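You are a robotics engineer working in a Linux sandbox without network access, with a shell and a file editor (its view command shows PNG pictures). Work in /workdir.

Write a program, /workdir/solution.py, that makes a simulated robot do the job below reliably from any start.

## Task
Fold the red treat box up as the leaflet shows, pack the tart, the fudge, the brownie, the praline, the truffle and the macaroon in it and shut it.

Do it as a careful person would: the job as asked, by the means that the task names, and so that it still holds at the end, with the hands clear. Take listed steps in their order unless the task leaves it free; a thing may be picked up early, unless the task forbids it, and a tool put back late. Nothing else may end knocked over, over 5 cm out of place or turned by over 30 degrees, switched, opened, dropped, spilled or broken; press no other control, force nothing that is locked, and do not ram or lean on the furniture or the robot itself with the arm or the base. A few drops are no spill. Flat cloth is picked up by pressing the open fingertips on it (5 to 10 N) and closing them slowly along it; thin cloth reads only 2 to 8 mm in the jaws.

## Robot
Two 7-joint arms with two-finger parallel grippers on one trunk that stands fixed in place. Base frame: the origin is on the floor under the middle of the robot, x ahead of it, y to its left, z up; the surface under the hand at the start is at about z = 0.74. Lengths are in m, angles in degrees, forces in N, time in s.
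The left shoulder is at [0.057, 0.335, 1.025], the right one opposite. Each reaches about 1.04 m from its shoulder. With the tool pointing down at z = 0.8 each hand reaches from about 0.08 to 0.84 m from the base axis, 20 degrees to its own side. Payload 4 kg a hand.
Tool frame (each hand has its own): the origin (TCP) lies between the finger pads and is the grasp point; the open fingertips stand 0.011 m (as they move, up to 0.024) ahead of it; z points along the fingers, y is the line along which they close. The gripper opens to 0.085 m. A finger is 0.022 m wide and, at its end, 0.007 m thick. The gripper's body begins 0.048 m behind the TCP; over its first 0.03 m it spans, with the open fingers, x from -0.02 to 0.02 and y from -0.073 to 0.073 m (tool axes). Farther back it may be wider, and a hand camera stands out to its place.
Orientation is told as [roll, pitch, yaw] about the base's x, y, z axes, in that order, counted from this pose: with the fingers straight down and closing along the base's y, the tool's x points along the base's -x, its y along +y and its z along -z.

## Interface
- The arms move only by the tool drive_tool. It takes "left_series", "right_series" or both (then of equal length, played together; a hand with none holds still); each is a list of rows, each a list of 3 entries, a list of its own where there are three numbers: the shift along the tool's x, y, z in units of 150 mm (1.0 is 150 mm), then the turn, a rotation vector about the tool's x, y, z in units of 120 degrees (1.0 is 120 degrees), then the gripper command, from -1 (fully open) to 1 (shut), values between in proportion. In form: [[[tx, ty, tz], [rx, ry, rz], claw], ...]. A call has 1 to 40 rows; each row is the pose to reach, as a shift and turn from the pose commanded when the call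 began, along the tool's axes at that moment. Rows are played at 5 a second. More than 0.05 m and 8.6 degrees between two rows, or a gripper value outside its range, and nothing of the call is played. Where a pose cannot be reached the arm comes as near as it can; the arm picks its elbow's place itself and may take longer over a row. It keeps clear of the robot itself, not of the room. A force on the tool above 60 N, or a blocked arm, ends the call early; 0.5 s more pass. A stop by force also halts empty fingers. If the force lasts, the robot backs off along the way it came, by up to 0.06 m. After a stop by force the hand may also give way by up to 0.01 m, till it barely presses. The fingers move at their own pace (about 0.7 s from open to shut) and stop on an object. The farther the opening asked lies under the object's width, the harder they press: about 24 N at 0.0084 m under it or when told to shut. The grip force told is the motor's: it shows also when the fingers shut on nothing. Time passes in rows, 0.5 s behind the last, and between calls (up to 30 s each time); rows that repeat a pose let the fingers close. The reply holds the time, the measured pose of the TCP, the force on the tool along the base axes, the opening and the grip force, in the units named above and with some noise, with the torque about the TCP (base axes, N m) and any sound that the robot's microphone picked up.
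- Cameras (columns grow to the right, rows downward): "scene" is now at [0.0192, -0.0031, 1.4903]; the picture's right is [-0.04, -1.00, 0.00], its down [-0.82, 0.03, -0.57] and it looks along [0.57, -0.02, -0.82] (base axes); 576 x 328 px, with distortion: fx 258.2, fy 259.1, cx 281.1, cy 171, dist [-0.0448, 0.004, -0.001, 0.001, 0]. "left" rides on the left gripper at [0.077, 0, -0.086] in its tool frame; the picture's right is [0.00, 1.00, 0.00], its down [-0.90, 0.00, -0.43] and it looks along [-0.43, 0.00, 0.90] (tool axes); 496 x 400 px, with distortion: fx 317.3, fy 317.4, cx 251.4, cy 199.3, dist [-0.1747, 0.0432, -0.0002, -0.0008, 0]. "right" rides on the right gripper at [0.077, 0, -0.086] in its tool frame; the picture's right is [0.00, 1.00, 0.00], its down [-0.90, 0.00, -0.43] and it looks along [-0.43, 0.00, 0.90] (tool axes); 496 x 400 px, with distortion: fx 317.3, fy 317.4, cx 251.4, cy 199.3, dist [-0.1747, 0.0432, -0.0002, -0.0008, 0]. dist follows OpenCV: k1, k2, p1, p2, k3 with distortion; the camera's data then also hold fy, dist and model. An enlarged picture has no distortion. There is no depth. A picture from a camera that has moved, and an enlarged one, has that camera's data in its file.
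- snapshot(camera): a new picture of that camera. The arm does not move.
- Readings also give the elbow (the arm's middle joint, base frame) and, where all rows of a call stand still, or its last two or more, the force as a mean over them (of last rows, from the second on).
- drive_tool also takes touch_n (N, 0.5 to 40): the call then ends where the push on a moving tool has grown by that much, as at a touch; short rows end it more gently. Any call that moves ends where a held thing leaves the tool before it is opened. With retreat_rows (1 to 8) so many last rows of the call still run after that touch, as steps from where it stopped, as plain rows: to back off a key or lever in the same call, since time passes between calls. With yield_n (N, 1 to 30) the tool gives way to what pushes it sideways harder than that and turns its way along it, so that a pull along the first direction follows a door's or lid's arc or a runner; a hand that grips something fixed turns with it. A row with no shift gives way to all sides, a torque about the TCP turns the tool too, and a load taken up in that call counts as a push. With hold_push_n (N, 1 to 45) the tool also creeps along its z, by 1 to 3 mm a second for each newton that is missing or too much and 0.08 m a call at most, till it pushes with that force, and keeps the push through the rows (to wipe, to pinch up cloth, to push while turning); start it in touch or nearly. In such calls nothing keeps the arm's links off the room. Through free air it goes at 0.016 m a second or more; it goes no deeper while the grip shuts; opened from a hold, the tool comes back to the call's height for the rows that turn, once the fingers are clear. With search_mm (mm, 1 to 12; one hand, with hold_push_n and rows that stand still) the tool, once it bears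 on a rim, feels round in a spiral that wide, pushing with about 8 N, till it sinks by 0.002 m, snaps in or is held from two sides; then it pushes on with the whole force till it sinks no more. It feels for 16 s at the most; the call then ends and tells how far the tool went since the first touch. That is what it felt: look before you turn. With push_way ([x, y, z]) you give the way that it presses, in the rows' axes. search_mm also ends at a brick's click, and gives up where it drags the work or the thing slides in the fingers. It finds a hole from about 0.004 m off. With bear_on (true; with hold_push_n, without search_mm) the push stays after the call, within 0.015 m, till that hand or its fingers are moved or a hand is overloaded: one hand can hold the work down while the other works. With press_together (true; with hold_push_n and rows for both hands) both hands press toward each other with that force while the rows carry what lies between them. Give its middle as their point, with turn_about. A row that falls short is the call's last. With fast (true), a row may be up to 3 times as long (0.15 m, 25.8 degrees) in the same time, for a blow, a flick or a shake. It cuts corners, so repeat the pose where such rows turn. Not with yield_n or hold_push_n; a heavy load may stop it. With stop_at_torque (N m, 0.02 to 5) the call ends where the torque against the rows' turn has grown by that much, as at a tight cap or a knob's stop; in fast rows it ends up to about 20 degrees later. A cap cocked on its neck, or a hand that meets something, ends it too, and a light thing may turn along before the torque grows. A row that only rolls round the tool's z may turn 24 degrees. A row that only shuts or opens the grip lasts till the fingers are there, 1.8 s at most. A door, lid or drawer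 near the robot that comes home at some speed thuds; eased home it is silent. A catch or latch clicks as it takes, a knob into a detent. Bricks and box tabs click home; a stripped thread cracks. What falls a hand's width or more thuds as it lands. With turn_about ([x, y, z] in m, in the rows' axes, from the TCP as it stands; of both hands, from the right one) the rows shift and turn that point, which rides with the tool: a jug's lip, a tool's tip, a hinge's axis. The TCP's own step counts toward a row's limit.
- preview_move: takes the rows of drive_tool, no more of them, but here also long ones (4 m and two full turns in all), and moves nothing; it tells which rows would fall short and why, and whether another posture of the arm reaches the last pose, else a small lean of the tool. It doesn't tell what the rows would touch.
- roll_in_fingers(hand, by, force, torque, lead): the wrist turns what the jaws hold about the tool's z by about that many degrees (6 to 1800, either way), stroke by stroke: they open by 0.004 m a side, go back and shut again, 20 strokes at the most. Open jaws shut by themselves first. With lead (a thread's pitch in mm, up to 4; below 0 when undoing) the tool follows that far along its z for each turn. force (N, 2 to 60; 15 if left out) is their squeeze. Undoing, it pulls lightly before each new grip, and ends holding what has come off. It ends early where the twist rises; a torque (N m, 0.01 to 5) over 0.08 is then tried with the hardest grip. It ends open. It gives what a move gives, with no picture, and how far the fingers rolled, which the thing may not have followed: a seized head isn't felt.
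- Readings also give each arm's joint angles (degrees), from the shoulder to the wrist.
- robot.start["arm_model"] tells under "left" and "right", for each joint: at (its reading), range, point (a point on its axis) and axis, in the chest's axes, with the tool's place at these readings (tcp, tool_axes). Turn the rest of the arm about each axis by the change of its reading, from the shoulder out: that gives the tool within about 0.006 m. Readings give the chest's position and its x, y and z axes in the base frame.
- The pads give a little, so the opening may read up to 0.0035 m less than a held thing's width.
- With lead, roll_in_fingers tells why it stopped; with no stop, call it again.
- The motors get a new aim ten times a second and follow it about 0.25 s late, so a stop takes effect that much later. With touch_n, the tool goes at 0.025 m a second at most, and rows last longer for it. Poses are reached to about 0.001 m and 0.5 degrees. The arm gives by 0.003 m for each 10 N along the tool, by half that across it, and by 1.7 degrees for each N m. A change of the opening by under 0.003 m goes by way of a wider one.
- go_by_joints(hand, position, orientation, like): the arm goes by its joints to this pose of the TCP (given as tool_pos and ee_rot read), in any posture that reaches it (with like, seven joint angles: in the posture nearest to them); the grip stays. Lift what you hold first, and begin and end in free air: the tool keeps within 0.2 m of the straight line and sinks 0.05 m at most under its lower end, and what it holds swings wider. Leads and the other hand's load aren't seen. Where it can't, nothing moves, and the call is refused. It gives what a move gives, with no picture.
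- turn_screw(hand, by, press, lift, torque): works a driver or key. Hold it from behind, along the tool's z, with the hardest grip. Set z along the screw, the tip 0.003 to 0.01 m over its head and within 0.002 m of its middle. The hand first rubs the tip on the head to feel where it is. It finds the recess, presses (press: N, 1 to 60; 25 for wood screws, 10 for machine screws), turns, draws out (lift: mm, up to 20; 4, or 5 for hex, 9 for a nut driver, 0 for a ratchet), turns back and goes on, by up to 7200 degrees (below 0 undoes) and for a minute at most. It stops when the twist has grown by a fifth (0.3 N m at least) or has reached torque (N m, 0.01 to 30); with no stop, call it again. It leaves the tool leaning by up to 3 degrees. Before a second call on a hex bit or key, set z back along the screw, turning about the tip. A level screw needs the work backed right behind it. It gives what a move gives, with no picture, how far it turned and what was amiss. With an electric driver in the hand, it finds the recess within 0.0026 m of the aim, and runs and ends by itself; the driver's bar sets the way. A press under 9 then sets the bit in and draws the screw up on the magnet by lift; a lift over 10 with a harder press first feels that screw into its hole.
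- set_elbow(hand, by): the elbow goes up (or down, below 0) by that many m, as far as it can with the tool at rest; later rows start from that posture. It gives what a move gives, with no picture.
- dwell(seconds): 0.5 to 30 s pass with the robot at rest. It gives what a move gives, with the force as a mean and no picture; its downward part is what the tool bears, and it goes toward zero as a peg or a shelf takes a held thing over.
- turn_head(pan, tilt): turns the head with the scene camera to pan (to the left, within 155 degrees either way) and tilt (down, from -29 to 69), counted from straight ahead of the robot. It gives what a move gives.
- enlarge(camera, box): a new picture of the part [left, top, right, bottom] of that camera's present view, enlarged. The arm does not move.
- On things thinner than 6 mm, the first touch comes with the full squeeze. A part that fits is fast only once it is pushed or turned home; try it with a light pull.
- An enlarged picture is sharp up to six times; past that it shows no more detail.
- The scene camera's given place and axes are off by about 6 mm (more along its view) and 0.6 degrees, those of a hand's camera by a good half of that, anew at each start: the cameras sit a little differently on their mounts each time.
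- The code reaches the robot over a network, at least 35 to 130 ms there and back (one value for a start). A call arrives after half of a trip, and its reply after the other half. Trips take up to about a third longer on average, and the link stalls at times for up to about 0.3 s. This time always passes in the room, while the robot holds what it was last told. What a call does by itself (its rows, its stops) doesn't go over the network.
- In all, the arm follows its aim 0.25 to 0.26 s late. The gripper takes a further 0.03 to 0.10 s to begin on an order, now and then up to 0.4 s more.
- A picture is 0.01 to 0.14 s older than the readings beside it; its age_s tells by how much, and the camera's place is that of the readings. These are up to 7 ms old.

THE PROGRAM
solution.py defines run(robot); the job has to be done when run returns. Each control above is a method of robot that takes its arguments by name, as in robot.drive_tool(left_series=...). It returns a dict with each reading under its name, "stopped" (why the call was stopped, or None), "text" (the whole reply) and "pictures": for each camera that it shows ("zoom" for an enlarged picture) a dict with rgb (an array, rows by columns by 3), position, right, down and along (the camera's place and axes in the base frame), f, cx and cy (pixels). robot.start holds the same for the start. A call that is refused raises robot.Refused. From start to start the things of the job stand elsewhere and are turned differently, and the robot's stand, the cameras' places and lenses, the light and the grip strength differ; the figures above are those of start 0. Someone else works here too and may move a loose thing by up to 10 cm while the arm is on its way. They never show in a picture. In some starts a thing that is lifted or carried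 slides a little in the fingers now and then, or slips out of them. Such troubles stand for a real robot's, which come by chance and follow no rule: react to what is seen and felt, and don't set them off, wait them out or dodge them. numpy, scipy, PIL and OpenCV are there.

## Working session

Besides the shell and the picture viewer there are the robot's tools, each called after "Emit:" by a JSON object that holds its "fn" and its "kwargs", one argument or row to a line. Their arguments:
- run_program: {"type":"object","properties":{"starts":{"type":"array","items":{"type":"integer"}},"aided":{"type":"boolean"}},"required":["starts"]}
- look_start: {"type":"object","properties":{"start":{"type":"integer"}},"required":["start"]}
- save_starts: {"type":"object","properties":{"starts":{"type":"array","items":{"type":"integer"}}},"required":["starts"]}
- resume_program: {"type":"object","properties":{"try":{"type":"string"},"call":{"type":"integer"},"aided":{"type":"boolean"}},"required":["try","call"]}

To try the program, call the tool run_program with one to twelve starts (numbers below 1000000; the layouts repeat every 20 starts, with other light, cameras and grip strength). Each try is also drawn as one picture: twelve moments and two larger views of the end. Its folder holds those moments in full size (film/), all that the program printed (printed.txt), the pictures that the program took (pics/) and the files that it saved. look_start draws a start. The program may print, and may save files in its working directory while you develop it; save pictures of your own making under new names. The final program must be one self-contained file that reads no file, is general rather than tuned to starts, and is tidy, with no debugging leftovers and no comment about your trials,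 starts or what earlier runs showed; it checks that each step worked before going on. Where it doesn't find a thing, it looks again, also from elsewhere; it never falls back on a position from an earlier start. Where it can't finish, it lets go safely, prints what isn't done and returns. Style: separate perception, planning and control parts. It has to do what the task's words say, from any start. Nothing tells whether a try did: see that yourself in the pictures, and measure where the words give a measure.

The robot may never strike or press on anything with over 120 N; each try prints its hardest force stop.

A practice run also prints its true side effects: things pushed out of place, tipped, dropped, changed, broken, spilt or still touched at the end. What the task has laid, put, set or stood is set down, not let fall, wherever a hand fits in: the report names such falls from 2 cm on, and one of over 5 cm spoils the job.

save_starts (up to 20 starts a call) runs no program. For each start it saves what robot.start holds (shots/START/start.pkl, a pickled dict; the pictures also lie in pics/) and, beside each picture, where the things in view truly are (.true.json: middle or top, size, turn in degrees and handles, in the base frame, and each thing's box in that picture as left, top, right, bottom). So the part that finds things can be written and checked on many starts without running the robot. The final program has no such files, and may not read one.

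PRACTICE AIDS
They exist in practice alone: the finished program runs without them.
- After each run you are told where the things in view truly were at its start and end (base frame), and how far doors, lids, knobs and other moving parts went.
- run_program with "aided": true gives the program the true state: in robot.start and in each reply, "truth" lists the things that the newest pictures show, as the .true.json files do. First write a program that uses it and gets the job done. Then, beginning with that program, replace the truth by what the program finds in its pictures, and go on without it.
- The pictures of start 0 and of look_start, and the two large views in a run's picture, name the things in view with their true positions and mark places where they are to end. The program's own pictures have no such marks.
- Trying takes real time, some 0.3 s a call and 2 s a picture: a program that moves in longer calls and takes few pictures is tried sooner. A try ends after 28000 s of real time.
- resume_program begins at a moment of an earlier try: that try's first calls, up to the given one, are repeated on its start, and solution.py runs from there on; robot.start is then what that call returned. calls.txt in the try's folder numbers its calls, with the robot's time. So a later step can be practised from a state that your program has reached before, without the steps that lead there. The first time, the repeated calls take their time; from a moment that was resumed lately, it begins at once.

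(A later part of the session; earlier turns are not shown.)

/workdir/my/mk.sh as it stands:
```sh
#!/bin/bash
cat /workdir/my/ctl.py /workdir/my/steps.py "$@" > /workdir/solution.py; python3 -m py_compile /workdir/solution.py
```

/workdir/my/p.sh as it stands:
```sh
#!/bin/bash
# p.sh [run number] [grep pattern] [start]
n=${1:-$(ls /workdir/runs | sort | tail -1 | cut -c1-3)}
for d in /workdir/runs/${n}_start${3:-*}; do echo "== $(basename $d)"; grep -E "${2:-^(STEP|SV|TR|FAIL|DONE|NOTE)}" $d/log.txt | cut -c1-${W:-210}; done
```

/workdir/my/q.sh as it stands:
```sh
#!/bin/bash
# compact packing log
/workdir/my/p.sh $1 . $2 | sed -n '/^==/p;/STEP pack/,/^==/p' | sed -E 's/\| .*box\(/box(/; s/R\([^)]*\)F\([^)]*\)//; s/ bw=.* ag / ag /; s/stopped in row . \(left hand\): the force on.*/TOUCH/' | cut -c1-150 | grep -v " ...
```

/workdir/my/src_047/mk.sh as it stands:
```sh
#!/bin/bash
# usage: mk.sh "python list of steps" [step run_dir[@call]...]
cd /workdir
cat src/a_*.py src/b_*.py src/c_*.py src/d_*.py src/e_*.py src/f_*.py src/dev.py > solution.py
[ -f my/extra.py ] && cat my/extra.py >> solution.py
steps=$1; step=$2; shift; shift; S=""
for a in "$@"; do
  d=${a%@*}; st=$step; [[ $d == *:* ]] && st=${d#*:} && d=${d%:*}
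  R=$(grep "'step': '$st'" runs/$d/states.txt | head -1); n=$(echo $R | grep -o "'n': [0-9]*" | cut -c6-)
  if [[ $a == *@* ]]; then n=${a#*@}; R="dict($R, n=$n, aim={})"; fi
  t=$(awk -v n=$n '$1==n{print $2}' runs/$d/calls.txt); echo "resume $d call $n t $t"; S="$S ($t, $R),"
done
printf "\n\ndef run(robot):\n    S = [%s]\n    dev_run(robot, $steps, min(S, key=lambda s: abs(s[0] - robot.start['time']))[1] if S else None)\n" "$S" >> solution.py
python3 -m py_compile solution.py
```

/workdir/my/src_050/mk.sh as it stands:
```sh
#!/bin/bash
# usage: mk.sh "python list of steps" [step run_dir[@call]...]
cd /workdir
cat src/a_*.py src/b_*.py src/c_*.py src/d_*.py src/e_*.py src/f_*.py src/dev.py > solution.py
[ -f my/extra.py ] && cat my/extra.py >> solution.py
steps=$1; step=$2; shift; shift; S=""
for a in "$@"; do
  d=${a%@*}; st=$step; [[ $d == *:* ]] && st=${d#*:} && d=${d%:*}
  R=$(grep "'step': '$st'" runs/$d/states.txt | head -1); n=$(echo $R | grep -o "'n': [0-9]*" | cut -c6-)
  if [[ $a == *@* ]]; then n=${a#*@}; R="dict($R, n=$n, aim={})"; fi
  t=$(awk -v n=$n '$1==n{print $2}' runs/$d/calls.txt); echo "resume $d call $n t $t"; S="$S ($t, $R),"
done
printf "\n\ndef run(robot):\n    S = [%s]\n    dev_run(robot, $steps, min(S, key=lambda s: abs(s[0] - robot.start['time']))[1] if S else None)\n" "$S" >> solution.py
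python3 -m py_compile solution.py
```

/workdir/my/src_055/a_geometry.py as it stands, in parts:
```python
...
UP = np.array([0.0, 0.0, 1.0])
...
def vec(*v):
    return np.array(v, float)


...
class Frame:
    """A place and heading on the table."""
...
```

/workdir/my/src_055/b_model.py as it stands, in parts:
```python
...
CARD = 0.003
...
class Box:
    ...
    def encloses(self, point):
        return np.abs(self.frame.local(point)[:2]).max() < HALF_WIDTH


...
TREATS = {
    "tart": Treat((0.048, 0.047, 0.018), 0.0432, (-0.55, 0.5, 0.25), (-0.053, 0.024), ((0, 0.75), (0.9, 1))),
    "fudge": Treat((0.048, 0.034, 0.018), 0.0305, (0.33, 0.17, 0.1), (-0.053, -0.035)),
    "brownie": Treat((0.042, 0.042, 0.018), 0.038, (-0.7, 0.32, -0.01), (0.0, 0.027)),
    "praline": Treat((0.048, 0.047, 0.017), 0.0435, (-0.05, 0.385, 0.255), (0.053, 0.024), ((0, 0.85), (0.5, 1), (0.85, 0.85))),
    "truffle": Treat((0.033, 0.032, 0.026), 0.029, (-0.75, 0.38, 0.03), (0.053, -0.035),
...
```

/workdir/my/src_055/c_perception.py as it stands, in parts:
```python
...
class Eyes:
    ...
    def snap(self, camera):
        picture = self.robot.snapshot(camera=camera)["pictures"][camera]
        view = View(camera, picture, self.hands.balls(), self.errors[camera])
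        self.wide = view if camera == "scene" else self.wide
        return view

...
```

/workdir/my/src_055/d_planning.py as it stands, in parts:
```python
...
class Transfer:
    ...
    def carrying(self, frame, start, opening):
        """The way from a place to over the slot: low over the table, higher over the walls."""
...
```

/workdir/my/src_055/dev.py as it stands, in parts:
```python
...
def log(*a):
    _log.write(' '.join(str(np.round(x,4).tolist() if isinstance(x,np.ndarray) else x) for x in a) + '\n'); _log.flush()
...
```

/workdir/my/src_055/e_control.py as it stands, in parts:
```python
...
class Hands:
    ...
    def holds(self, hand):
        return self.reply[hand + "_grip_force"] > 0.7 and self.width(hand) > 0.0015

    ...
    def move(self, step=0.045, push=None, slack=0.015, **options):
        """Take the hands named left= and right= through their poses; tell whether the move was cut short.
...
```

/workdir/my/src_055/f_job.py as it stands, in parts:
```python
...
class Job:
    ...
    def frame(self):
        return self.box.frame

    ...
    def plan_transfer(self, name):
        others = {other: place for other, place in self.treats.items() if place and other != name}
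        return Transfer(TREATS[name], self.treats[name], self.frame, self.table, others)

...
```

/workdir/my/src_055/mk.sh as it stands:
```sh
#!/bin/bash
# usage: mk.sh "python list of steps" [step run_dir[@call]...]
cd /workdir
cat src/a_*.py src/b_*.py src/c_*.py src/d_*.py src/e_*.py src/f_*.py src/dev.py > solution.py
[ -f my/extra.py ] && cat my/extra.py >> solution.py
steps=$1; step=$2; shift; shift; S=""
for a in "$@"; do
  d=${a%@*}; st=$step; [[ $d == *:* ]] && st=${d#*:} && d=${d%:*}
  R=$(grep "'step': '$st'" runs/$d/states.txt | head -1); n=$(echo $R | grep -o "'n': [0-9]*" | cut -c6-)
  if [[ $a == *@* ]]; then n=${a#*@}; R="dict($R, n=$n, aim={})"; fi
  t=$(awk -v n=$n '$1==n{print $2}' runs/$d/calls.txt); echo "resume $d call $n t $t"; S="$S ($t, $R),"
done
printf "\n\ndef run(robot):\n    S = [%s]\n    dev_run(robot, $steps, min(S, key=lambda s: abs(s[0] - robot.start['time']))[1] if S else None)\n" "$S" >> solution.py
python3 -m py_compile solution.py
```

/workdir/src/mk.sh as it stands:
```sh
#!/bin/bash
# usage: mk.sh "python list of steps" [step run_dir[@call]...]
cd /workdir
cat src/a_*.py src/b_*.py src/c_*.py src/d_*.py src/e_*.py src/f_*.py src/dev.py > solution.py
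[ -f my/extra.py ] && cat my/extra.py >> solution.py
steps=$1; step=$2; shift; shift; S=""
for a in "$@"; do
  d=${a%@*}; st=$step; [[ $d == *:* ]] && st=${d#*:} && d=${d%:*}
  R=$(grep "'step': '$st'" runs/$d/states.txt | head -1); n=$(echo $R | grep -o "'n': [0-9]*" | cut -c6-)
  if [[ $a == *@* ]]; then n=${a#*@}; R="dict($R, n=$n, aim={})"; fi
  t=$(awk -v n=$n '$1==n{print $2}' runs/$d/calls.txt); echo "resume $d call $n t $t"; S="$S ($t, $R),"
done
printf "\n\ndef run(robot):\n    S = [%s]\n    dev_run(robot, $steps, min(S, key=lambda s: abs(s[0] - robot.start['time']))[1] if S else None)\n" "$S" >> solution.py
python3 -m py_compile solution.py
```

```bash
cd /workdir; for d in runs/0{47,50,55}_start*; do grep -H "held thing left" $d/log.txt | sed -E 's/runs.//; s/.log.txt://; s/R\(.*\| .*box\([^)]*\)//' | grep -v "fork\|roll\|press_tabs\|slide_tray" | cut -c1-150; done; for s in 22 27 34; do my/q.sh 055 $s | grep -v "^TR.*False\|withdraw\|^SV" | head -32; done
```

```text
050_start14  pick #248 t392 L(13,270,3)F(-0,1,-0)w35.1g1  stopped in row 4 (left hand): the held thing left the tool; the commanded pose is now the me
050_start14  pick #256 t402 L(13,269,4)F(1,0,0)w34.5g2  stopped in row 4 (left hand): the held thing left the tool; the commanded pose is now the meas
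050_start16  pick #286 t442 L(-155,296,3)F(1,-1,1)w41.2g4  stopped in row 4 (left hand): the held thing left the tool; the commanded pose is now the m
055_start22  touch #280 t425 L(-54,-39,21)F(0,0,0)w30.7g0  stopped in row 2 (left hand): the held thing left the tool; the commanded pose is now the m
055_start27  carry_in #277 t438 L(-53,-34,78)F(0,-0,0)w30.3g0  stops so far: 1, the hardest at 60 N stopped in row 3 (left hand): the held thing left 
055_start27  carry_in #315 t497 L(157,295,41)F(-1,-1,-0)w29.3g0  stops so far: 1, the hardest at 60 N stopped in row 7 (left hand): the held thing lef
055_start33  pick #263 t418 L(-104,336,2)F(-0,-0,-0)w41.6g0  stopped in row 4 (left hand): the held thing left the tool; the commanded pose is now the
055_start34  pick #244 t408 L(124,223,3)F(0,-1,-0)w44.5g1  stopped in row 4 (left hand): the held thing left the tool; the commanded pose is now the m
055_start34  pick #287 t476 L(15,271,3)F(-0,1,-0)w38.7g2  stopped in row 4 (left hand): the held thing left the tool; the commanded pose is now the me
055_start37  touch #238 t382 L(-53,25,5)F(-0,1,0)w43.7g1  stopped in row 2 (left hand): the held thing left the tool; the commanded pose is now the me
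055_start37  pick #259 t417 L(-93,326,3)F(-1,-1,1)w38.5g2  stopped in row 4 (left hand): the held thing left the tool; the commanded pose is now the m
055_start37  carry_in #284 t462 L(67,-0,75)F(-1,-2,1)w29.3g0  stopped in row 11 (left hand): the held thing left the tool; the commanded pose is now t
== 055_start22
STEP pack #247 t373 at 439,-140,740 -1.0 J 24,46,-34,85,20,44,-59 -65,55,-32,85,-1,68,-52
TR28 #251 scene tart=True err tart(2,-2) fudg(4,-2,2) brow(3,-1,3) pral(2,-3) truf(1,-2) maca(-2,-3) true(167,328,9) cpu 0.3
TR30 #254 left tart=True err tart(2,-1) pral(4,-2) maca(3,2) true(167,329,9) cpu 0.1
NOTE pick pitch 0 yaw 0 gap 21 at (614,184) slot (-53,24,0)
  pick #255 t381 L(168,327,74)F(0,-0,1)w61.3g0  box(-2,2,0)
  touch #256 t384 L(167,328,1)F(-1,-1,0)w61.3g0  box(-2,2,0)
  pick #257 t385 L(168,328,4)F(-0,-0,-0)w43.4g1  box(-2,2,0)
  pick #258 t386 L(170,326,4)F(1,-0,0)w61.4g0  box(-2,2,0)
  pick #259 t387 L(170,327,90)F(-1,1,-1)w61.4g0  box(-2,2,0)
TR32 #262 left tart=True err tart(1,-2) pral(4,-2) maca(2,2) true(168,328,9) cpu 0.1
NOTE pick pitch 0 yaw 0 gap 20 at (614,182) slot (-53,24,0)
  pick #263 t391 L(170,325,73)F(0,1,0)w61.3g0  box(-2,1,0)
  touch #264 t394 L(169,327,2)F(0,-0,-0)w61.3g0  box(-2,1,0)
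  pick #265 t396 L(168,325,2)F(-0,-0,0)w44.1g1  box(-2,1,0)
  carry_in #266 t399 L(-53,26,77)F(1,0,-1)w44.1g1  box(-2,1,0)
  touch #268 t404 L(-55,23,3)F(1,-0,0)w44.1g1  box(-2,1,-0) TOUCH
  put #269 t405 L(-55,23,3)F(0,0,3)w52.8g0  box(-2,1,-0)
TR34 #271 left tart=True err tart(1,-2) true(-56,23,12) cpu 0.0
TR36 #274 left fudge=True err fudg(3,-2,2) true(95,449,9) cpu 0.0
NOTE pick pitch 0 yaw 87 gap 37 at (546,305) slot (-53,-39,0)
  pick #275 t412 L(96,447,74)F(1,-0,-0)w48.5g0  box(-2,2,0)
  touch #276 t415 L(100,448,3)F(-1,-0,-0)w48.5g0  box(-2,2,0)
  pick #277 t416 L(99,448,4)F(0,0,0)w33.9g9  box(-2,2,0)
  carry_in #278 t422 L(-55,-39,75)F(-1,0,0)w33.9g8  box(-2,2,0)
  touch #280 t425 L(-54,-39,21)F(0,0,0)w30.7g0  box(-2,2,0) stopped in row 2 (left hand): the held thing left the tool; the commanded
  put #281 t426 L(-54,-39,23)F(1,0,0)w39.6g0  box(-2,2,0)
TR38 #283 left fudge=True err fudg(-4,-2,-2) true(-53,-38,12) cpu 0.0
TR40 #286 left brownie=True err brow(1,-2,3) pral(2,-3) truf(0,-1) true(8,291,9) cpu 0.1
NOTE pick pitch 0 yaw -9 gap 17 at (454,148) slot (0,27,0)
  pick #287 t432 L(10,288,74)F(0,0,0)w55.9g0  box(-2,2,0)
  touch #288 t436 L(11,290,4)F(0,-0,-0)w55.9g0  box(-2,2,0)
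== 055_start27
STEP pack #242 t381 at 395,-172,740 0.1 J 29,46,-37,88,25,42,-70 -69,54,-30,86,-0,70,-46
TR29 #246 scene tart=True err tart(-1,-1) fudg(1,-1,-1) brow(1,-0,1) pral(-1,-2) truf(-2,-1) maca(-1,-2) true(99,378,9) cpu 0.3
TR31 #249 left tart=True err tart(-0,0) pral(3,-0) true(99,378,9) cpu 0.1
NOTE pick pitch 0 yaw 0 gap 62 at (493,206) slot (-53,24,0)
  pick #250 t389 L(98,378,74)F(0,-0,-0)w61.3g0  box(-1,0,-0) stops so far: 1, the hardest at 60 N
  touch #251 t393 L(98,378,3)F(0,0,-0)w61.3g0  box(-1,0,-0) stops so far: 1, the hardest at 60 N
  pick #252 t394 L(99,378,4)F(1,-1,-1)w43.8g1  box(-1,0,-0) stops so far: 1, the hardest at 60 N
  carry_in #253 t398 L(-51,23,74)F(1,-0,-1)w43.8g2  box(-1,0,-0) stops so far: 1, the hardest at 60 N
  touch #255 t402 L(-54,26,4)F(-0,-1,-1)w43.8g1  box(-1,0,-0) stops so far: 1, the hardest at 60 N
  put #256 t403 L(-54,25,5)F(0,-1,-1)w52.9g0  box(-1,0,-0) stops so far: 1, the hardest at 60 N
TR33 #258 left tart=True err tart(-1,-0) true(-54,25,12) cpu 0.1
TR35 #261 left fudge=True err fudg(1,2,-1) true(-35,534,9) cpu 0.0
NOTE pick pitch 0 yaw -81 gap 101 at (360,364) slot (-53,-35,0)
  pick #262 t411 L(-34,536,72)F(-0,1,-0)w48.4g0  box(-1,0,-0) stops so far: 1, the hardest at 60 N
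  touch #263 t414 L(-32,536,3)F(-0,-0,0)w48.4g0  box(-1,0,-0) stops so far: 1, the hardest at 60 N
  pick #264 t415 L(-33,538,3)F(-1,-1,0)w33.9g7  box(-1,0,-0) stops so far: 1, the hardest at 60 N
  carry_in #265 t421 L(-53,-35,75)F(-0,1,-1)w33.9g7  box(-1,0,-0) stops so far: 1, the hardest at 60 N
  touch #267 t425 L(-55,-35,5)F(1,1,0)w33.9g7  box(-1,0,-0) stops so far: 1, the hardest at 60 N stopped in row 2 (left hand): the forc
  put #268 t427 L(-55,-35,4)F(1,-0,0)w40.5g0  box(-1,0,-0) stops so far: 1, the hardest at 60 N
TR37 #270 left fudge=True err fudg(-6,0,-15) true(-54,-35,12) cpu 0.0
TR39 #273 left fudge=True err fudg(-4,-0,0) true(-54,-35,12) cpu 0.0
NOTE pick pitch 0 yaw 0 gap -1 at (337,-207) slot (-53,-35,0)
  pick #274 t432 L(-58,-36,76)F(-0,1,-1)w48.0g0  box(-1,0,-0) stops so far: 1, the hardest at 60 N
  touch #275 t435 L(-58,-37,4)F(-0,0,-1)w48.0g0  box(-1,0,-0) stops so far: 1, the hardest at 60 N
  pick #276 t436 L(-58,-34,7)F(0,0,-1)w34.0g6  box(-1,0,-0) stops so far: 1, the hardest at 60 N
  carry_in #277 t438 L(-53,-34,78)F(0,-0,0)w30.3g0  box(-1,0,-0) stops so far: 1, the hardest at 60 N stopped in row 3 (left hand): 
  put #278 t440 L(-52,-34,78)F(-0,1,1)w40.0g0  box(-1,0,-0) stops so far: 1, the hardest at 60 N
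TR41 #284 scene fudge=True err fudg(3,1,5) brow(1,-0,1) pral(-1,-2) truf(-2,-2) maca(-1,-2) true(-52,-17,12) cpu 0.3
TR43 #287 left brownie=True err brow(-4,-0,1) maca(1,-4) true(-151,254,9) cpu 0.0
NOTE pick pitch 0 yaw -21 gap 24 at (239,82) slot (0,27,0)
  pick #288 t449 L(-157,253,74)F(1,0,-0)w55.9g0  box(-1,0,-0) stops so far: 1, the hardest at 60 N
== 055_start34
STEP pack #234 t393 at 440,-138,740 2.2 J 24,45,-34,87,20,43,-63 -53,53,-17,82,-12,72,-41
TR28 #238 scene tart=True err tart(2,-2) fudg(3,-2,1) brow(3,-2,8) pral(2,-3) truf(-1,-2) maca(-0,-2) true(122,223,9) cpu 0.3
TR30 #241 left tart=True err tart(2,-1) brow(4,-2,2) truf(2,-1) true(122,223,9) cpu 0.1
NOTE pick pitch 0 yaw 0 gap 13 at (556,89) slot (-53,24,0)
  pick #242 t403 L(125,220,74)F(-0,0,0)w60.9g0  box(-3,1,-0)
  touch #243 t406 L(125,223,2)F(-0,-0,1)w60.9g0  box(-3,1,-0)
  pick #244 t408 L(124,223,3)F(0,-1,-0)w44.5g1  box(-3,1,-0) stopped in row 4 (left hand): the held thing left the tool; the commanded pos
  pick #245 t410 L(124,223,3)F(0,0,-0)w61.1g0  box(-3,1,-0)
  pick #246 t411 L(125,222,90)F(0,-0,0)w61.1g0  box(-3,1,-0)
TR32 #249 left tart=True err tart(2,-1) brow(4,-2,2) truf(2,-2) true(122,223,9) cpu 0.1
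NOTE pick pitch 0 yaw 0 gap 13 at (555,89) slot (-53,24,0)
  pick #250 t415 L(124,222,72)F(0,-0,-0)w60.9g0  box(-3,1,-0)
  touch #251 t420 L(124,223,6)F(0,-0,-0)w60.9g0  box(-3,1,-0)
  pick #252 t421 L(125,222,4)F(-0,1,2)w42.0g3  box(-3,1,-0)
  carry_in #253 t424 L(-51,23,75)F(0,1,-0)w42.0g2  box(-3,1,-0)
  touch #255 t428 L(-53,24,6)F(-1,-0,-1)w42.0g3  box(-3,1,-0) TOUCH
  put #256 t430 L(-53,25,7)F(-0,-0,1)w53.2g0  box(-3,1,-0)
TR34 #258 left tart=True err tart(1,-1) true(-55,24,12) cpu 0.0
TR36 #261 left fudge=True err fudg(3,-0,1) true(-98,411,9) cpu 0.0
NOTE pick pitch 0 yaw 21 gap 13 at (329,269) slot (-53,-35,0)
  pick #262 t437 L(-95,411,73)F(-0,-0,0)w48.4g0  box(-3,1,-0)
  touch #263 t440 L(-94,413,4)F(-0,-0,-1)w48.4g0  box(-3,1,-0)
  pick #264 t442 L(-95,410,3)F(-1,-0,-0)w30.5g0  box(-3,1,-0)
  pick #265 t443 L(-95,411,3)F(0,-1,0)w48.4g0  box(-3,1,-0)
  pick #266 t444 L(-97,410,88)F(0,-0,0)w48.4g0  box(-3,1,-0)
TR38 #269 left fudge=True err fudg(2,-1,1) true(-44,378,9) cpu 0.0
TR40 #272 left fudge=True err fudg(2,-0,1) brow(2,-0,2) pral(4,1) true(-44,378,9) cpu 0.1
NOTE pick pitch 0 yaw 21 gap 29 at (383,238) slot (-53,-35,0)
  pick #273 t449 L(-42,378,73)F(-0,-0,-1)w48.2g0  box(-3,1,-0)
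  touch #274 t453 L(-42,378,2)F(0,-0,-0)w48.2g0  box(-3,1,-0)
  pick #275 t454 L(-41,377,4)F(0,0,0)w33.9g15  box(-3,1,-0)
```

```bash
cd /workdir; cat > my/extra.py <<'EOF'


def from_truth(J):
    P = J.hands.robot
    J.eyes.snap('scene')
    for n in TREATS:
        if n in P.truth:
            c = P.truth[n]['centre']
            p = vec(c[0], c[1], J.frame.origin[2])
            J.treats[n] = Frame(p + UP * CARD * J.box.encloses(p), 0 if TREATS[n].is_round else P.truth[n]['yaw'])


def exp(J):
    from_truth(J)
    H = J.hands
    J.treats['truffle'] = Frame([*H.aim['left'].tip[:2], J.frame.origin[2]], 0)
    tr = J.plan_transfer('truffle')
    r = J.move('left', *tr.carrying(J.frame, tr.grasp, .026))
    log('NOTE', r)
    for k in range(5):
        if not H.holds('left'): break
        J.move('left', *[H.aim['left']] * 5)
    J.eyes.snap('left'); log('NOTE', H.robot.truth['truffle'])
EOF
src/mk.sh "[exp]" pack 055_start37@283 055_start27@314
```

```text
resume 055_start37 call 283 t 459.3
resume 055_start27 call 314 t 495.3
```

Emit:
{"fn": "resume_program", "kwargs": {
  "try": "055_start37",
  "call": 283,
  "aided": true
}}

```text
start 37: the program ran to its end; ended at 463 s after 4 calls; force stops 0; side effects: none; picture: runs/056_start37/film.png
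truly, at the start (base frame, m): red treat box middle [0.527, -0.206, 0.741], turned -180.0 degrees; tart middle [0.404, 0.087, 0.749], turned 153.0 degrees; red treat box inside top [0.528, -0.208, 0.743], turned -180.0 degrees; fudge middle [0.56, 0.177, 0.749], turned -145.0 degrees; brownie middle [0.401, 0.225, 0.749], turned -163.0 degrees; praline middle [0.539, 0.277, 0.748], turned 130.0 degrees; truffle middle [0.619, 0.058, 0.753], turned -115.0 degrees; macaroon middle [0.625, 0.31, 0.752], turned 7.0 degrees; red treat box right front ear middle [0.408, -0.084, 0.741], turned to -0.0 degrees (shut 90.0, open 0.0); red treat box front wall middle [0.527, -0.082, 0.741], turned to -0.0 degrees (shut 90.0, open 0.0); red treat box right side middle [0.408, -0.207, 0.741], turned to 0.0 degrees (shut 90.0, open 0.0); red treat box wall top middle [0.527, -0.051, 0.741], turned to -0.0 degrees (shut 90.0, open 0.0); red treat box inner wall middle [0.526, -0.021, 0.741], turned to -0.0 degrees (shut 90.0, open 0.0); red treat box left front ear middle [0.646, -0.083, 0.741], turned to -0.0 degrees (shut 90.0, open 0.0); red treat box right back ear middle [0.409, -0.329, 0.741], turned to 0.0 degrees (shut 90.0, open 0.0); red treat box left side middle [0.647, -0.205, 0.741], turned to 0.0 degrees (shut 90.0, open 0.0)
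truly, at the end (base frame, m): red treat box middle [0.491, -0.102, 0.741], turned 179.0 degrees; tart middle [0.439, -0.077, 0.752], turned 154.0 degrees; red treat box inside top [0.491, -0.104, 0.743], turned 179.0 degrees; fudge middle [0.439, -0.137, 0.752], turned 179.0 degrees; brownie middle [0.493, -0.075, 0.752], turned 180.0 degrees; praline middle [0.544, -0.08, 0.751], turned 129.0 degrees; truffle middle [0.637, -0.024, 0.753], turned -66.0 degrees; macaroon middle [0.625, 0.31, 0.752], turned 7.0 degrees; red treat box left side middle [0.583, -0.103, 0.769], turned to 89.3 degrees (shut 90.0, open 0.0); red treat box left front ear middle [0.554, -0.01, 0.769], turned to 89.6 degrees (shut 90.0, open 0.0); red treat box wall top middle [0.492, -0.009, 0.797], turned to 81.2 degrees (shut 90.0, open 0.0); red treat box left back ear middle [0.552, -0.199, 0.769], turned to 85.1 degrees (shut 90.0, open 0.0); red treat box inner wall middle [0.492, -0.013, 0.77], turned to 97.9 degrees (shut 90.0, open 0.0); red treat box front wall middle [0.492, -0.006, 0.769], turned to 89.6 degrees (shut 90.0, open 0.0); red treat box lid flap middle [0.488, -0.383, 0.901], turned to 78.0 degrees (shut 90.0, open 0.0); red treat box back wall middle [0.49, -0.221, 0.758], turned to 36.1 degrees (shut 90.0, open 0.0)
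truly, parts that move: red treat box right front ear turns from 90 (shut) to 0 (open) degrees: -0 at the start, -69.1 to 163.6 on the way, 89.6 at the end; red treat box front wall turns from 90 (shut) to 0 (open) degrees: -0 at the start, -0.1 to 90.5 on the way, 89.6 at the end; red treat box right side turns from 90 (shut) to 0 (open) degrees: 0 at the start, 0 to 158.4 on the way, 88.8 at the end; red treat box wall top turns from 90 (shut) to 0 (open) degrees: -0 at the start, -0.2 to 96.9 on the way, 81.2 at the end; red treat box inner wall turns from 90 (shut) to 0 (open) degrees: -0 at the start, -0 to 109.3 on the way, 97.9 at the end; red treat box left front ear turns from 90 (shut) to 0 (open) degrees: -0 at the start, -71.3 to 161.2 on the way, 89.6 at the end; red treat box right back ear turns from 90 (shut) to 0 (open) degrees: 0 at the start, -69 to 161.5 on the way, 84.3 at the end; red treat box left side turns from 90 (shut) to 0 (open) degrees: 0 at the start, 0 to 159.2 on the way, 89.3 at the end
```

```bash
cd /workdir; cut -c1-260 runs/056_start37/log.txt
```

```text
STEP exp #284 t459 at 492,-103,740 -0.4 J 14,62,-28,64,28,61,-43 -50,53,-18,83,-15,68,-46
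  exp #286 t463 L(67,-0,77)F(-1,-2,-0)w25.7g0 R(-2,-387,58)F(-0,-0,0) | bw=36 fbe=85 ffe=90 fs=89 flap=78 fw=90 iw=98 wt=81 box(-1,1,-1) stopped in row 11 (left hand): the held thing left the tool; the commanded pose is now the measured one
NOTE True
NOTE {'name': 'truffle', 'centre': [0.637, -0.024, 0.753], 'size': [0.033, 0.032, 0.026], 'yaw': -66.0, 'tilt': 180, 'foot_top_z': [0.74, 0.766]}
STEP END #287 t463 at 492,-103,740 -0.4 J 32,62,-27,48,25,75,-52 -50,52,-18,83,-15,68,-46
DONE t463 at 492,-103,740 -0.4
```

```bash
cd /workdir; cat src/a_geometry.py; sed -n 1,122p src/b_model.py
```

```text
"""Fold a roll-end treat box, pack six treats in it and shut it.

Parts: geometry and the model of the box; perception; planning; control; the job's steps.
Box axes: origin under the middle of the floor, y towards the front wall, z up.
"""
from contextlib import suppress

import cv2
import numpy as np
from scipy.optimize import least_squares
from scipy.spatial.transform import Rotation

# ======================================================================================
# Geometry
# ======================================================================================

UP = np.array([0.0, 0.0, 1.0])
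TOOL_DOWN = np.diag([-1.0, 1.0, -1.0])
SHOULDER = {"left": np.array([0.057, 0.335, 1.025]), "right": np.array([0.057, -0.335, 1.025])}
ROUGH_TABLE_HEIGHT = 0.74
MAX_OPENING = 0.085
HALF_FINGER = 0.011
WRIST_TO_TCP = 0.3095
WRIST_RANGE = (0.255, 0.705)  # from the shoulder
GIVE = 0.0006  # m that an arm gives for each N
SPRAWL = 0.4  # share of that by which a hand that presses down strays away from its shoulder


class Failure(Exception):
    """A step did not work."""


class Blocked(Failure):
    """An arm could not follow its aim."""


def vec(*v):
    return np.array(v, float)


def norm(v):
    return float(np.linalg.norm(v))


def unit(v):
    return np.asarray(v, float) / norm(v)


def cosd(a):
    return np.cos(np.radians(a))


def sind(a):
    return np.sin(np.radians(a))


def wrap(degrees, period=360):
    return (degrees + period / 2) % period - period / 2


def turn(axis, degrees):
    return cv2.Rodrigues(unit(axis) * np.radians(degrees))[0]


def tip_reach(opening):
    """How far the fingertips stand ahead of the TCP."""
    return float(np.interp(opening, [0, 0.02, 0.04, 0.06, 0.075, 0.085],
                           [0.024, 0.0236, 0.0222, 0.0188, 0.0148, 0.011]))


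class Pose:
    """A hand's pose, told by the point midway between its fingertips."""

    def __init__(self, tip, axes, opening=0.0):
        self.tip, self.axes, self.opening = np.asarray(tip, float), axes, opening

    @property
    def tcp(self):
        return self.tip - self.axes[:, 2] * tip_reach(self.opening)

    @property
    def wrist(self):
        return self.tcp - self.axes[:, 2] * WRIST_TO_TCP

    def behind(self, distance, x=0.0, y=0.0):
        """A point of the hand, so far up from its fingertips."""
        return self.tip + self.axes @ vec(x, y, -distance)

    def moved(self, shift):
        return Pose(self.tip + shift, self.axes, self.opening)

    def at_height(self, z):
        return self.moved(UP * (z - self.tip[2]))

    def opened(self, opening):
        return Pose(self.tip, self.axes, opening)


class Frame:
    """A place and heading on the table."""

    def __init__(self, origin, yaw):
        self.origin, self.yaw, self.axes = np.asarray(origin, float), float(yaw), turn(UP, yaw)

    def point(self, p):
        return self.origin + self.way(p)

    def way(self, d):
        return np.asarray(d, float) @ self.axes.T

    def local(self, p):
        return (np.asarray(p, float) - self.origin) @ self.axes

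    def tool(self, yaw, lean=(0, 0)):
        """Tool axes: fingers down, turned by yaw, the wrist leaning so many degrees towards x and y."""
        tilt = cv2.Rodrigues(np.radians([-lean[1], lean[0], 0.0]))[0]
        return self.axes @ tilt @ turn(UP, yaw) @ TOOL_DOWN

    def pose(self, p, yaw=180, lean=(0, 0), opening=0.0):
        return Pose(self.point(p), self.tool(yaw, lean), opening)

    def towards(self, other, share):
        return Frame(self.origin + (other.origin - self.origin) * share,
                     self.yaw + wrap(other.yaw - self.yaw) * share)

# --------------------------------------------------------------------------------------
# The box: stiff panels, told by their corners on the flat blank, that turn about folds
# --------------------------------------------------------------------------------------

CARD = 0.003
HALF_WIDTH, HALF_DEPTH = 0.0915, 0.0965
WALL = 0.0553
EAR_FOLD = 0.0932
LID_FOLD, FLAP_FOLD, WING_FOLD = -0.1518, -0.335, 0.087
SIDES = {-1: "near", 1: "far"}
ENDS = {-1: "back", 1: "front"}


class Panel:
    """A convex piece of card whose first two corners span the fold that joins it to its parent."""

    def __init__(self, parent, corners):
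        self.parent = parent
        self.corners = np.array([[x, y, CARD / 2] for x, y in corners])
        self.runs = np.roll(self.corners, -1, axis=0) - self.corners
        outward = np.array([unit(np.cross(run, UP)) for run in self.runs])
        outward *= np.sign(outward[0] @ (self.corners[0] - self.corners.mean(axis=0)))
        self.out = -outward[0]
        self.length = float(np.max((self.corners - self.corners[0]) @ self.out))
        self.normals = np.vstack([outward, UP, -UP])
        self.offsets = np.append(np.sum(outward * self.corners, axis=1), [CARD, 0.0])
        self.is_cut = np.append(np.arange(len(corners)) > 0, [False, False])
        rim = [(corner + run * t + UP * face, unit(run))
               for corner, run in zip(self.corners, self.runs) if norm(run) > 0.012
               for t in np.linspace(0, 1, int(norm(run) / 0.007) + 2)[1:-1] for face in (-CARD / 2, CARD / 2)]
        self.rim, self.rim_way = map(np.array, zip(*rim))


def symmetric(half):
    """Corners of a panel that lies across the blank's long axis, from those on one side."""
    return [(-half[0][0], half[0][1])] + half + [(-x, y) for x, y in half[:0:-1]]


def cut_blank():
    top = HALF_DEPTH + WALL
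    panels = {
        "floor": Panel(None, symmetric([(HALF_WIDTH, -HALF_DEPTH), (HALF_WIDTH, HALF_DEPTH)])),
        "front wall": Panel("floor", symmetric([(HALF_WIDTH, HALF_DEPTH), (HALF_WIDTH, top)])),
        "wall top": Panel("front wall", symmetric([(0.088, top), (0.088, 0.1583)])),
        "inner wall": Panel("wall top", symmetric([(0.088, 0.1583), (0.086, 0.2097)])),
        "back wall": Panel("floor", symmetric([(HALF_WIDTH, -HALF_DEPTH), (HALF_WIDTH, LID_FOLD)])),
        "lid": Panel("back wall", symmetric([(WING_FOLD, LID_FOLD), (WING_FOLD, FLAP_FOLD)])),
        "flap": Panel("lid", symmetric([(0.082, FLAP_FOLD), (0.070, -0.3815)]))}
    side = [(HALF_WIDTH, -EAR_FOLD), (HALF_WIDTH, EAR_FOLD), (0.146, EAR_FOLD), (0.146, -EAR_FOLD)]
    ear = [(0.094, EAR_FOLD), (0.144, EAR_FOLD), (0.144, 0.134), (0.134, 0.1525), (0.094, 0.1525)]
    tab = [(0.033, 0.2097), (0.067, 0.2097), (0.067, 0.2127), (0.033, 0.2127)]
    wing = [(WING_FOLD, -0.328), (WING_FOLD, -0.156), (0.102, -0.164), (0.121, -0.182), (0.1335, -0.209), (0.1335, -0.31)]
    for sx, name in SIDES.items():
        panels[name + " side"] = Panel("floor", [(sx * x, y) for x, y in side])
        panels[name + " tab"] = Panel("inner wall", [(sx * x, y) for x, y in tab])
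        panels[name + " wing"] = Panel("lid", [(sx * x, y) for x, y in wing])
        for sy, end in ENDS.items():
            panels["%s %s ear" % (name, end)] = Panel(name + " side", [(sx * x, sy * y) for x, y in ear])
    for panel in panels.values():
        if panel.parent and panel.length > CARD * 2:
            parent = panels[panel.parent]
            parent.is_cut &= parent.normals @ panel.out < 0.99
    return panels


PANELS = cut_blank()


def with_offspring(names, apart=()):
    """The named panels and all that they carry, but for those that are set apart and their offspring."""
    family = list(names)
    for name, panel in PANELS.items():
        if panel.parent in family and name not in (*family, *apart):
            family.append(name)
    return family


class Box:
    """Where the box is and how far each panel is folded."""

    def __init__(self, frame, angles=None):
        self.frame, self.angles = frame, angles or dict.fromkeys(PANELS, 0.0)
        self.places = {"floor": (frame.axes, frame.origin)}
        for name, panel in PANELS.items():
            if panel.parent:
                axes, origin = self.places[panel.parent]
                fold, pivot = turn(vec(panel.out[1], -panel.out[0], 0), self.angles[name]), panel.corners[0]
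                self.places[name] = (axes @ fold, origin + axes @ (pivot - fold @ pivot))

    def folded(self, angles):
        return Box(self.frame, {**self.angles, **angles})

    def point(self, name, p):
        """Where points of a panel, told as on the flat blank, are now."""
        axes, origin = self.places[name]
        return origin + np.asarray(p, float) @ axes.T

    def cast(self, eye, rays):
        """For rays from one point: the panel that each meets first ("" for none), and whether on a red face."""
        depth, met, red = np.full(len(rays), np.inf), np.full(len(rays), "", object), np.zeros(len(rays), bool)
        for name, panel in PANELS.items():
            axes, origin = self.places[name]
            normals = panel.normals @ axes.T
            slope = rays @ normals.T + 1e-12
            at = (panel.offsets - normals @ (eye - origin)) / slope
            enters = np.where(slope < 0, at, -np.inf)
            entry = enters.max(axis=1)
            hit = (entry > 0) & (entry < depth) & (entry < np.where(slope > 0, at, np.inf).min(axis=1))
            depth[hit], met[hit], red[hit] = entry[hit], name, ~panel.is_cut[enters[hit].argmax(axis=1)]
        return met, red

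    def encloses(self, point):
        return np.abs(self.frame.local(point)[:2]).max() < HALF_WIDTH


# --------------------------------------------------------------------------------------
# The treats; where one stands is told by a Frame under its middle, x along its length
# --------------------------------------------------------------------------------------


class Treat:
    """A kind of treat.
```

```bash
cd /workdir; sed -n 1,57p src/c_perception.py; sed -n 166,221p src/c_perception.py; cat my/tp.py; cat my/t11.py
```

```text
# ======================================================================================
# Perception
# ======================================================================================

CAMERA_SPREAD = {"scene": (0.007, 0.7), "left": (0.004, 0.4), "right": (0.004, 0.4)}  # m, degrees
PROBE = 1.6  # pixels to either side of an edge at which its two colours are read
WORST_MISFIT = 3.4


def sample(image, pixels, outside=0.0):
    flat = np.asarray(pixels, np.float32).reshape(-1, pixels.shape[-2], 2)
    values = cv2.remap(image, flat[..., 0], flat[..., 1], cv2.INTER_LINEAR, borderValue=outside)
    return values.reshape(pixels.shape[:-1] + image.shape[2:])


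class View:
    """A picture, its camera, and the balls that stand for the arms in it."""

    def __init__(self, camera, picture, arms, error):
        self.camera, self.picture, self.arms = camera, picture, arms
        self.rgb = cv2.GaussianBlur(picture["rgb"].astype(np.float32), (0, 0), 0.6)
        red, green = self.rgb[..., 0], self.rgb[..., 1]
        self.redness, self.red_light = (red - green) / (red + green + 12), red - 1.1 * green
        self.size = vec(*self.rgb.shape[1::-1])
        self.focal = vec(picture["f"], picture.get("fy", picture["f"]))
        self.centre = vec(picture["cx"], picture["cy"])
        self.distortion = np.asarray(picture.get("dist", np.zeros(5)), float)
        self.mount(error)

    def mount(self, error):
        """Correct the camera's told place by a shift and a turn in its own axes."""
        told = np.array([self.picture[key] for key in ("right", "down", "along")]).T
        self.eye = np.array(self.picture["position"]) + told @ error[:3]
        self.axes = told @ cv2.Rodrigues(np.radians(error[3:]))[0]

    def project(self, points):
        local = (points - self.eye) @ self.axes
        plane = np.clip(local[..., :2] / np.maximum(local[..., 2:], 1e-3), -1.5, 1.5)
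        (k1, k2, p1, p2, k3), x, y = self.distortion, plane[..., 0], plane[..., 1]
        r2 = x * x + y * y
        skew = np.stack([2 * p1 * x * y + p2 * (r2 + 2 * x * x), p1 * (r2 + 2 * y * y) + 2 * p2 * x * y], axis=-1)
        return (plane * (1 + r2 * (k1 + r2 * (k2 + r2 * k3)))[..., None] + skew) * self.focal + self.centre

    def shows(self, points, margin=4):
        """Which points lie in the picture and are not hidden by an arm."""
        pixels = self.project(points)
        shown = np.all((pixels > margin) & (pixels < self.size - 1 - margin), axis=-1)
        rays = points - self.eye
        depth = np.linalg.norm(rays, axis=-1)
        for *middle, radius in self.arms:
            to_ball = np.array(middle) - self.eye
            if norm(to_ball) > radius * 1.1:
                along = rays @ to_ball / depth
                shown &= (to_ball @ to_ball - along ** 2 > radius ** 2) | (along < 0) | (along > depth + radius)
        return shown


class Plan:
    """A view redrawn as seen from straight above, true for what lies at one height."""

    def __init__(self, view, low, high, height, pixel):
        self.low, self.pixel, self.height = vec(*low), pixel, height
        x, y = np.meshgrid(*(np.arange(a, b, pixel) for a, b in zip(low, high)), indexing="ij")
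        self.points = points = np.stack([x, y, np.full_like(x, height)], axis=-1)
        pixels = view.project(points)
        self.rgb, self.redness = sample(view.rgb, pixels), sample(view.redness, pixels)
        self.shown = view.shows(points, margin=1)
        self.eye = view.eye

    def cells(self, points):
        """Columns and rows of points given in the base frame."""
        return ((np.asarray(points)[..., :2] - self.low) / self.pixel)[..., ::-1]

    def place(self, cell):
        return np.append(self.low + np.asarray(cell)[::-1] * self.pixel, self.height)

    def at_height(self, points, height):
        """Where the lines of sight through these points pass a height."""
        rays = points - self.eye
        return self.eye + rays * ((height - self.eye[2]) / np.minimum(rays[..., 2:], -0.02))

    def covered(self, *solids):
        """What convex solids, each told by its corners, cover."""
        mask = np.zeros(self.shown.shape, np.uint8)
        for corners in solids:
            cells = np.round(self.cells(self.at_height(corners, self.height)) * 16).astype(np.int32)
            cv2.fillConvexPoly(mask, cv2.convexHull(cells), 1, shift=4)
        return mask

    def silhouette(self, box):
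        return self.covered(*(box.point(name, panel.corners) for name, panel in PANELS.items()))


def grown(mask, cells):
    return cv2.dilate(mask.astype(np.uint8), cv2.getStructuringElement(cv2.MORPH_ELLIPSE, (2 * cells + 1,) * 2)) > 0


def find_box(view, box, reach, swing):
    """Look for the box's red shape within reach (m) and swing (degrees) of where it was."""
    origin, size = box.frame.origin, 0.45
    plan = Plan(view, origin[:2] - reach - size, origin[:2] + reach + size, origin[2], 0.005)
    picture = (np.clip((plan.redness - 0.26) / 0.08, -1, 1) * plan.shown).astype(np.float32)
    rim, best = int(reach / plan.pixel), (-np.inf, box)
    for yaw in wrap(box.frame.yaw + np.arange(-swing, swing, 3.0)):
        shape = plan.silhouette(Box(Frame(origin, yaw), box.angles))[rim:-rim, rim:-rim]
        template = (2.0 * shape - grown(shape, 5)).astype(np.float32)
        _, score, _, cell = cv2.minMaxLoc(cv2.matchTemplate(picture, template, cv2.TM_CCORR))
        if score > best[0]:
            shift = (vec(*cell[::-1]) - rim) * plan.pixel
            best = (score, Box(Frame(origin + vec(*shift, 0), yaw), box.angles))
    return best[1]


import pickle,sys,time
exec(open('src/a_geometry.py').read()+open('src/b_model.py').read()+open('src/c_perception.py').read())
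from PIL import Image
def T_of(t): return {x['name'].replace('red treat box ','').replace('red treat ',''):x for x in t}
def draw(view,box,names=None,scale=1):
    im=cv2.resize(view.picture['rgb'],None,fx=scale,fy=scale,interpolation=cv2.INTER_CUBIC)
    e=Edges(view,box,names or list(PANELS)); a=e.agreement()
    for p,g in zip(e.pixels,a): cv2.circle(im,tuple(int(x) for x in np.round(((p+.5)*scale-.5)*8)),8,(0,255,255) if g>.5 else (0,0,255),-1,cv2.LINE_AA,3)
    return im
def montage(ims,c=3,name='my/m1.png'):
    w=max(i.shape[1] for i in ims);h=max(i.shape[0] for i in ims)
    W=Image.new('RGB',(w*min(c,len(ims)),h*((len(ims)+c-1)//c)))
    for i,im in enumerate(ims): W.paste(Image.fromarray(im),(i%c*w,i//c*h))
    W.save(name)
if __name__=='__main__':
    allv=[]
    for s in (0,7):
        data=pickle.load(open(f'runs/038_start{s}/views.pkl','rb'))
        b=T_of(data[0][2])['box']; true=Frame([*b['centre'][:2],.74],b['yaw']%360-180)
        views=[View(c,p,[],np.zeros(6)) for c,p,t,tp in data[1:]]
        errors={}; t=time.time()
        box=fit_box(views,Box(true),list(PANELS),errors=errors,reaches=(.02,.012,.008,.004,.002,.002))
        print(s,round(time.time()-t,1),np.round(true.local(box.frame.origin)*1000,1),round(box.frame.yaw-true.yaw,2))
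        for c,e in errors.items(): print('  ',c,np.round(e[:3]*1000,1),np.round(e[3:],2))
        for v in views:
            e=Edges(v,box,list(PANELS)); n=len(e); a=e.agreement().mean(); e.find(.003); m=e.misses(box); print('    ',v.camera,n,len(e),round(a,2),np.round([np.median(m),np.median(np.abs(m))],2))
        allv.append((views,box))
    pickle.dump([([(v.camera,v.picture,v.eye,v.axes) for v in vs],(b.frame.origin,b.frame.yaw)) for vs,b in allv],open('my/cal.pkl','wb'))
    montage([draw(v,allv[0][1]) for v in allv[0][0][:6]])
import sys,glob; args=sys.argv[1:]; sys.argv=sys.argv[:1]
exec(open('my/t9.py').read())
R={}
for a in args:
  for f in sorted(glob.glob(f'runs/{a}*/tr*.pkl')):
    d,v,box,before,known=load(f); n=d['sought']
    if n not in d['truth']: continue
    c=vec(*d['truth'][n]['centre']); blobs=find_blobs(v,box,TB(d['top']),d['middle'],d['reach'],known)
    fits=[b.as_treat(TREATS[n],box)+(b,) for b in blobs if norm((b.middle-c)[:2])<.025]
    key=(n,v.camera,bool(box.encloses(c)))
    if not fits: print(f,key,'none'); continue
    m,p,b=min(fits,key=lambda x:x[0]); e=(p.origin-c)[:2]*1000
    R.setdefault(key,[]).append([m,*e,0 if TREATS[n].is_round else wrap(p.yaw-d['truth'][n]['yaw'],90),*b.tint,np.median([x[0] for x in fits]+[9]*(3-len(fits)))])
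    if m>3 or norm(e)>4 and v.camera=='left': print(f,key,round(m,1),e.round(),b.tint.round(2))
for k,r in sorted(R.items()):
    r=np.array(r); print(k,len(r),'misfit %.1f max %.1f med-level max %.1f'%(r[:,0].mean(),r[:,0].max(),r[:,-1].max()),'err',r[:,1:4].mean(0).round(1),np.abs(r[:,1:4]).max(0).round(0),'tint',r[:,4:7].mean(0).round(2))
```

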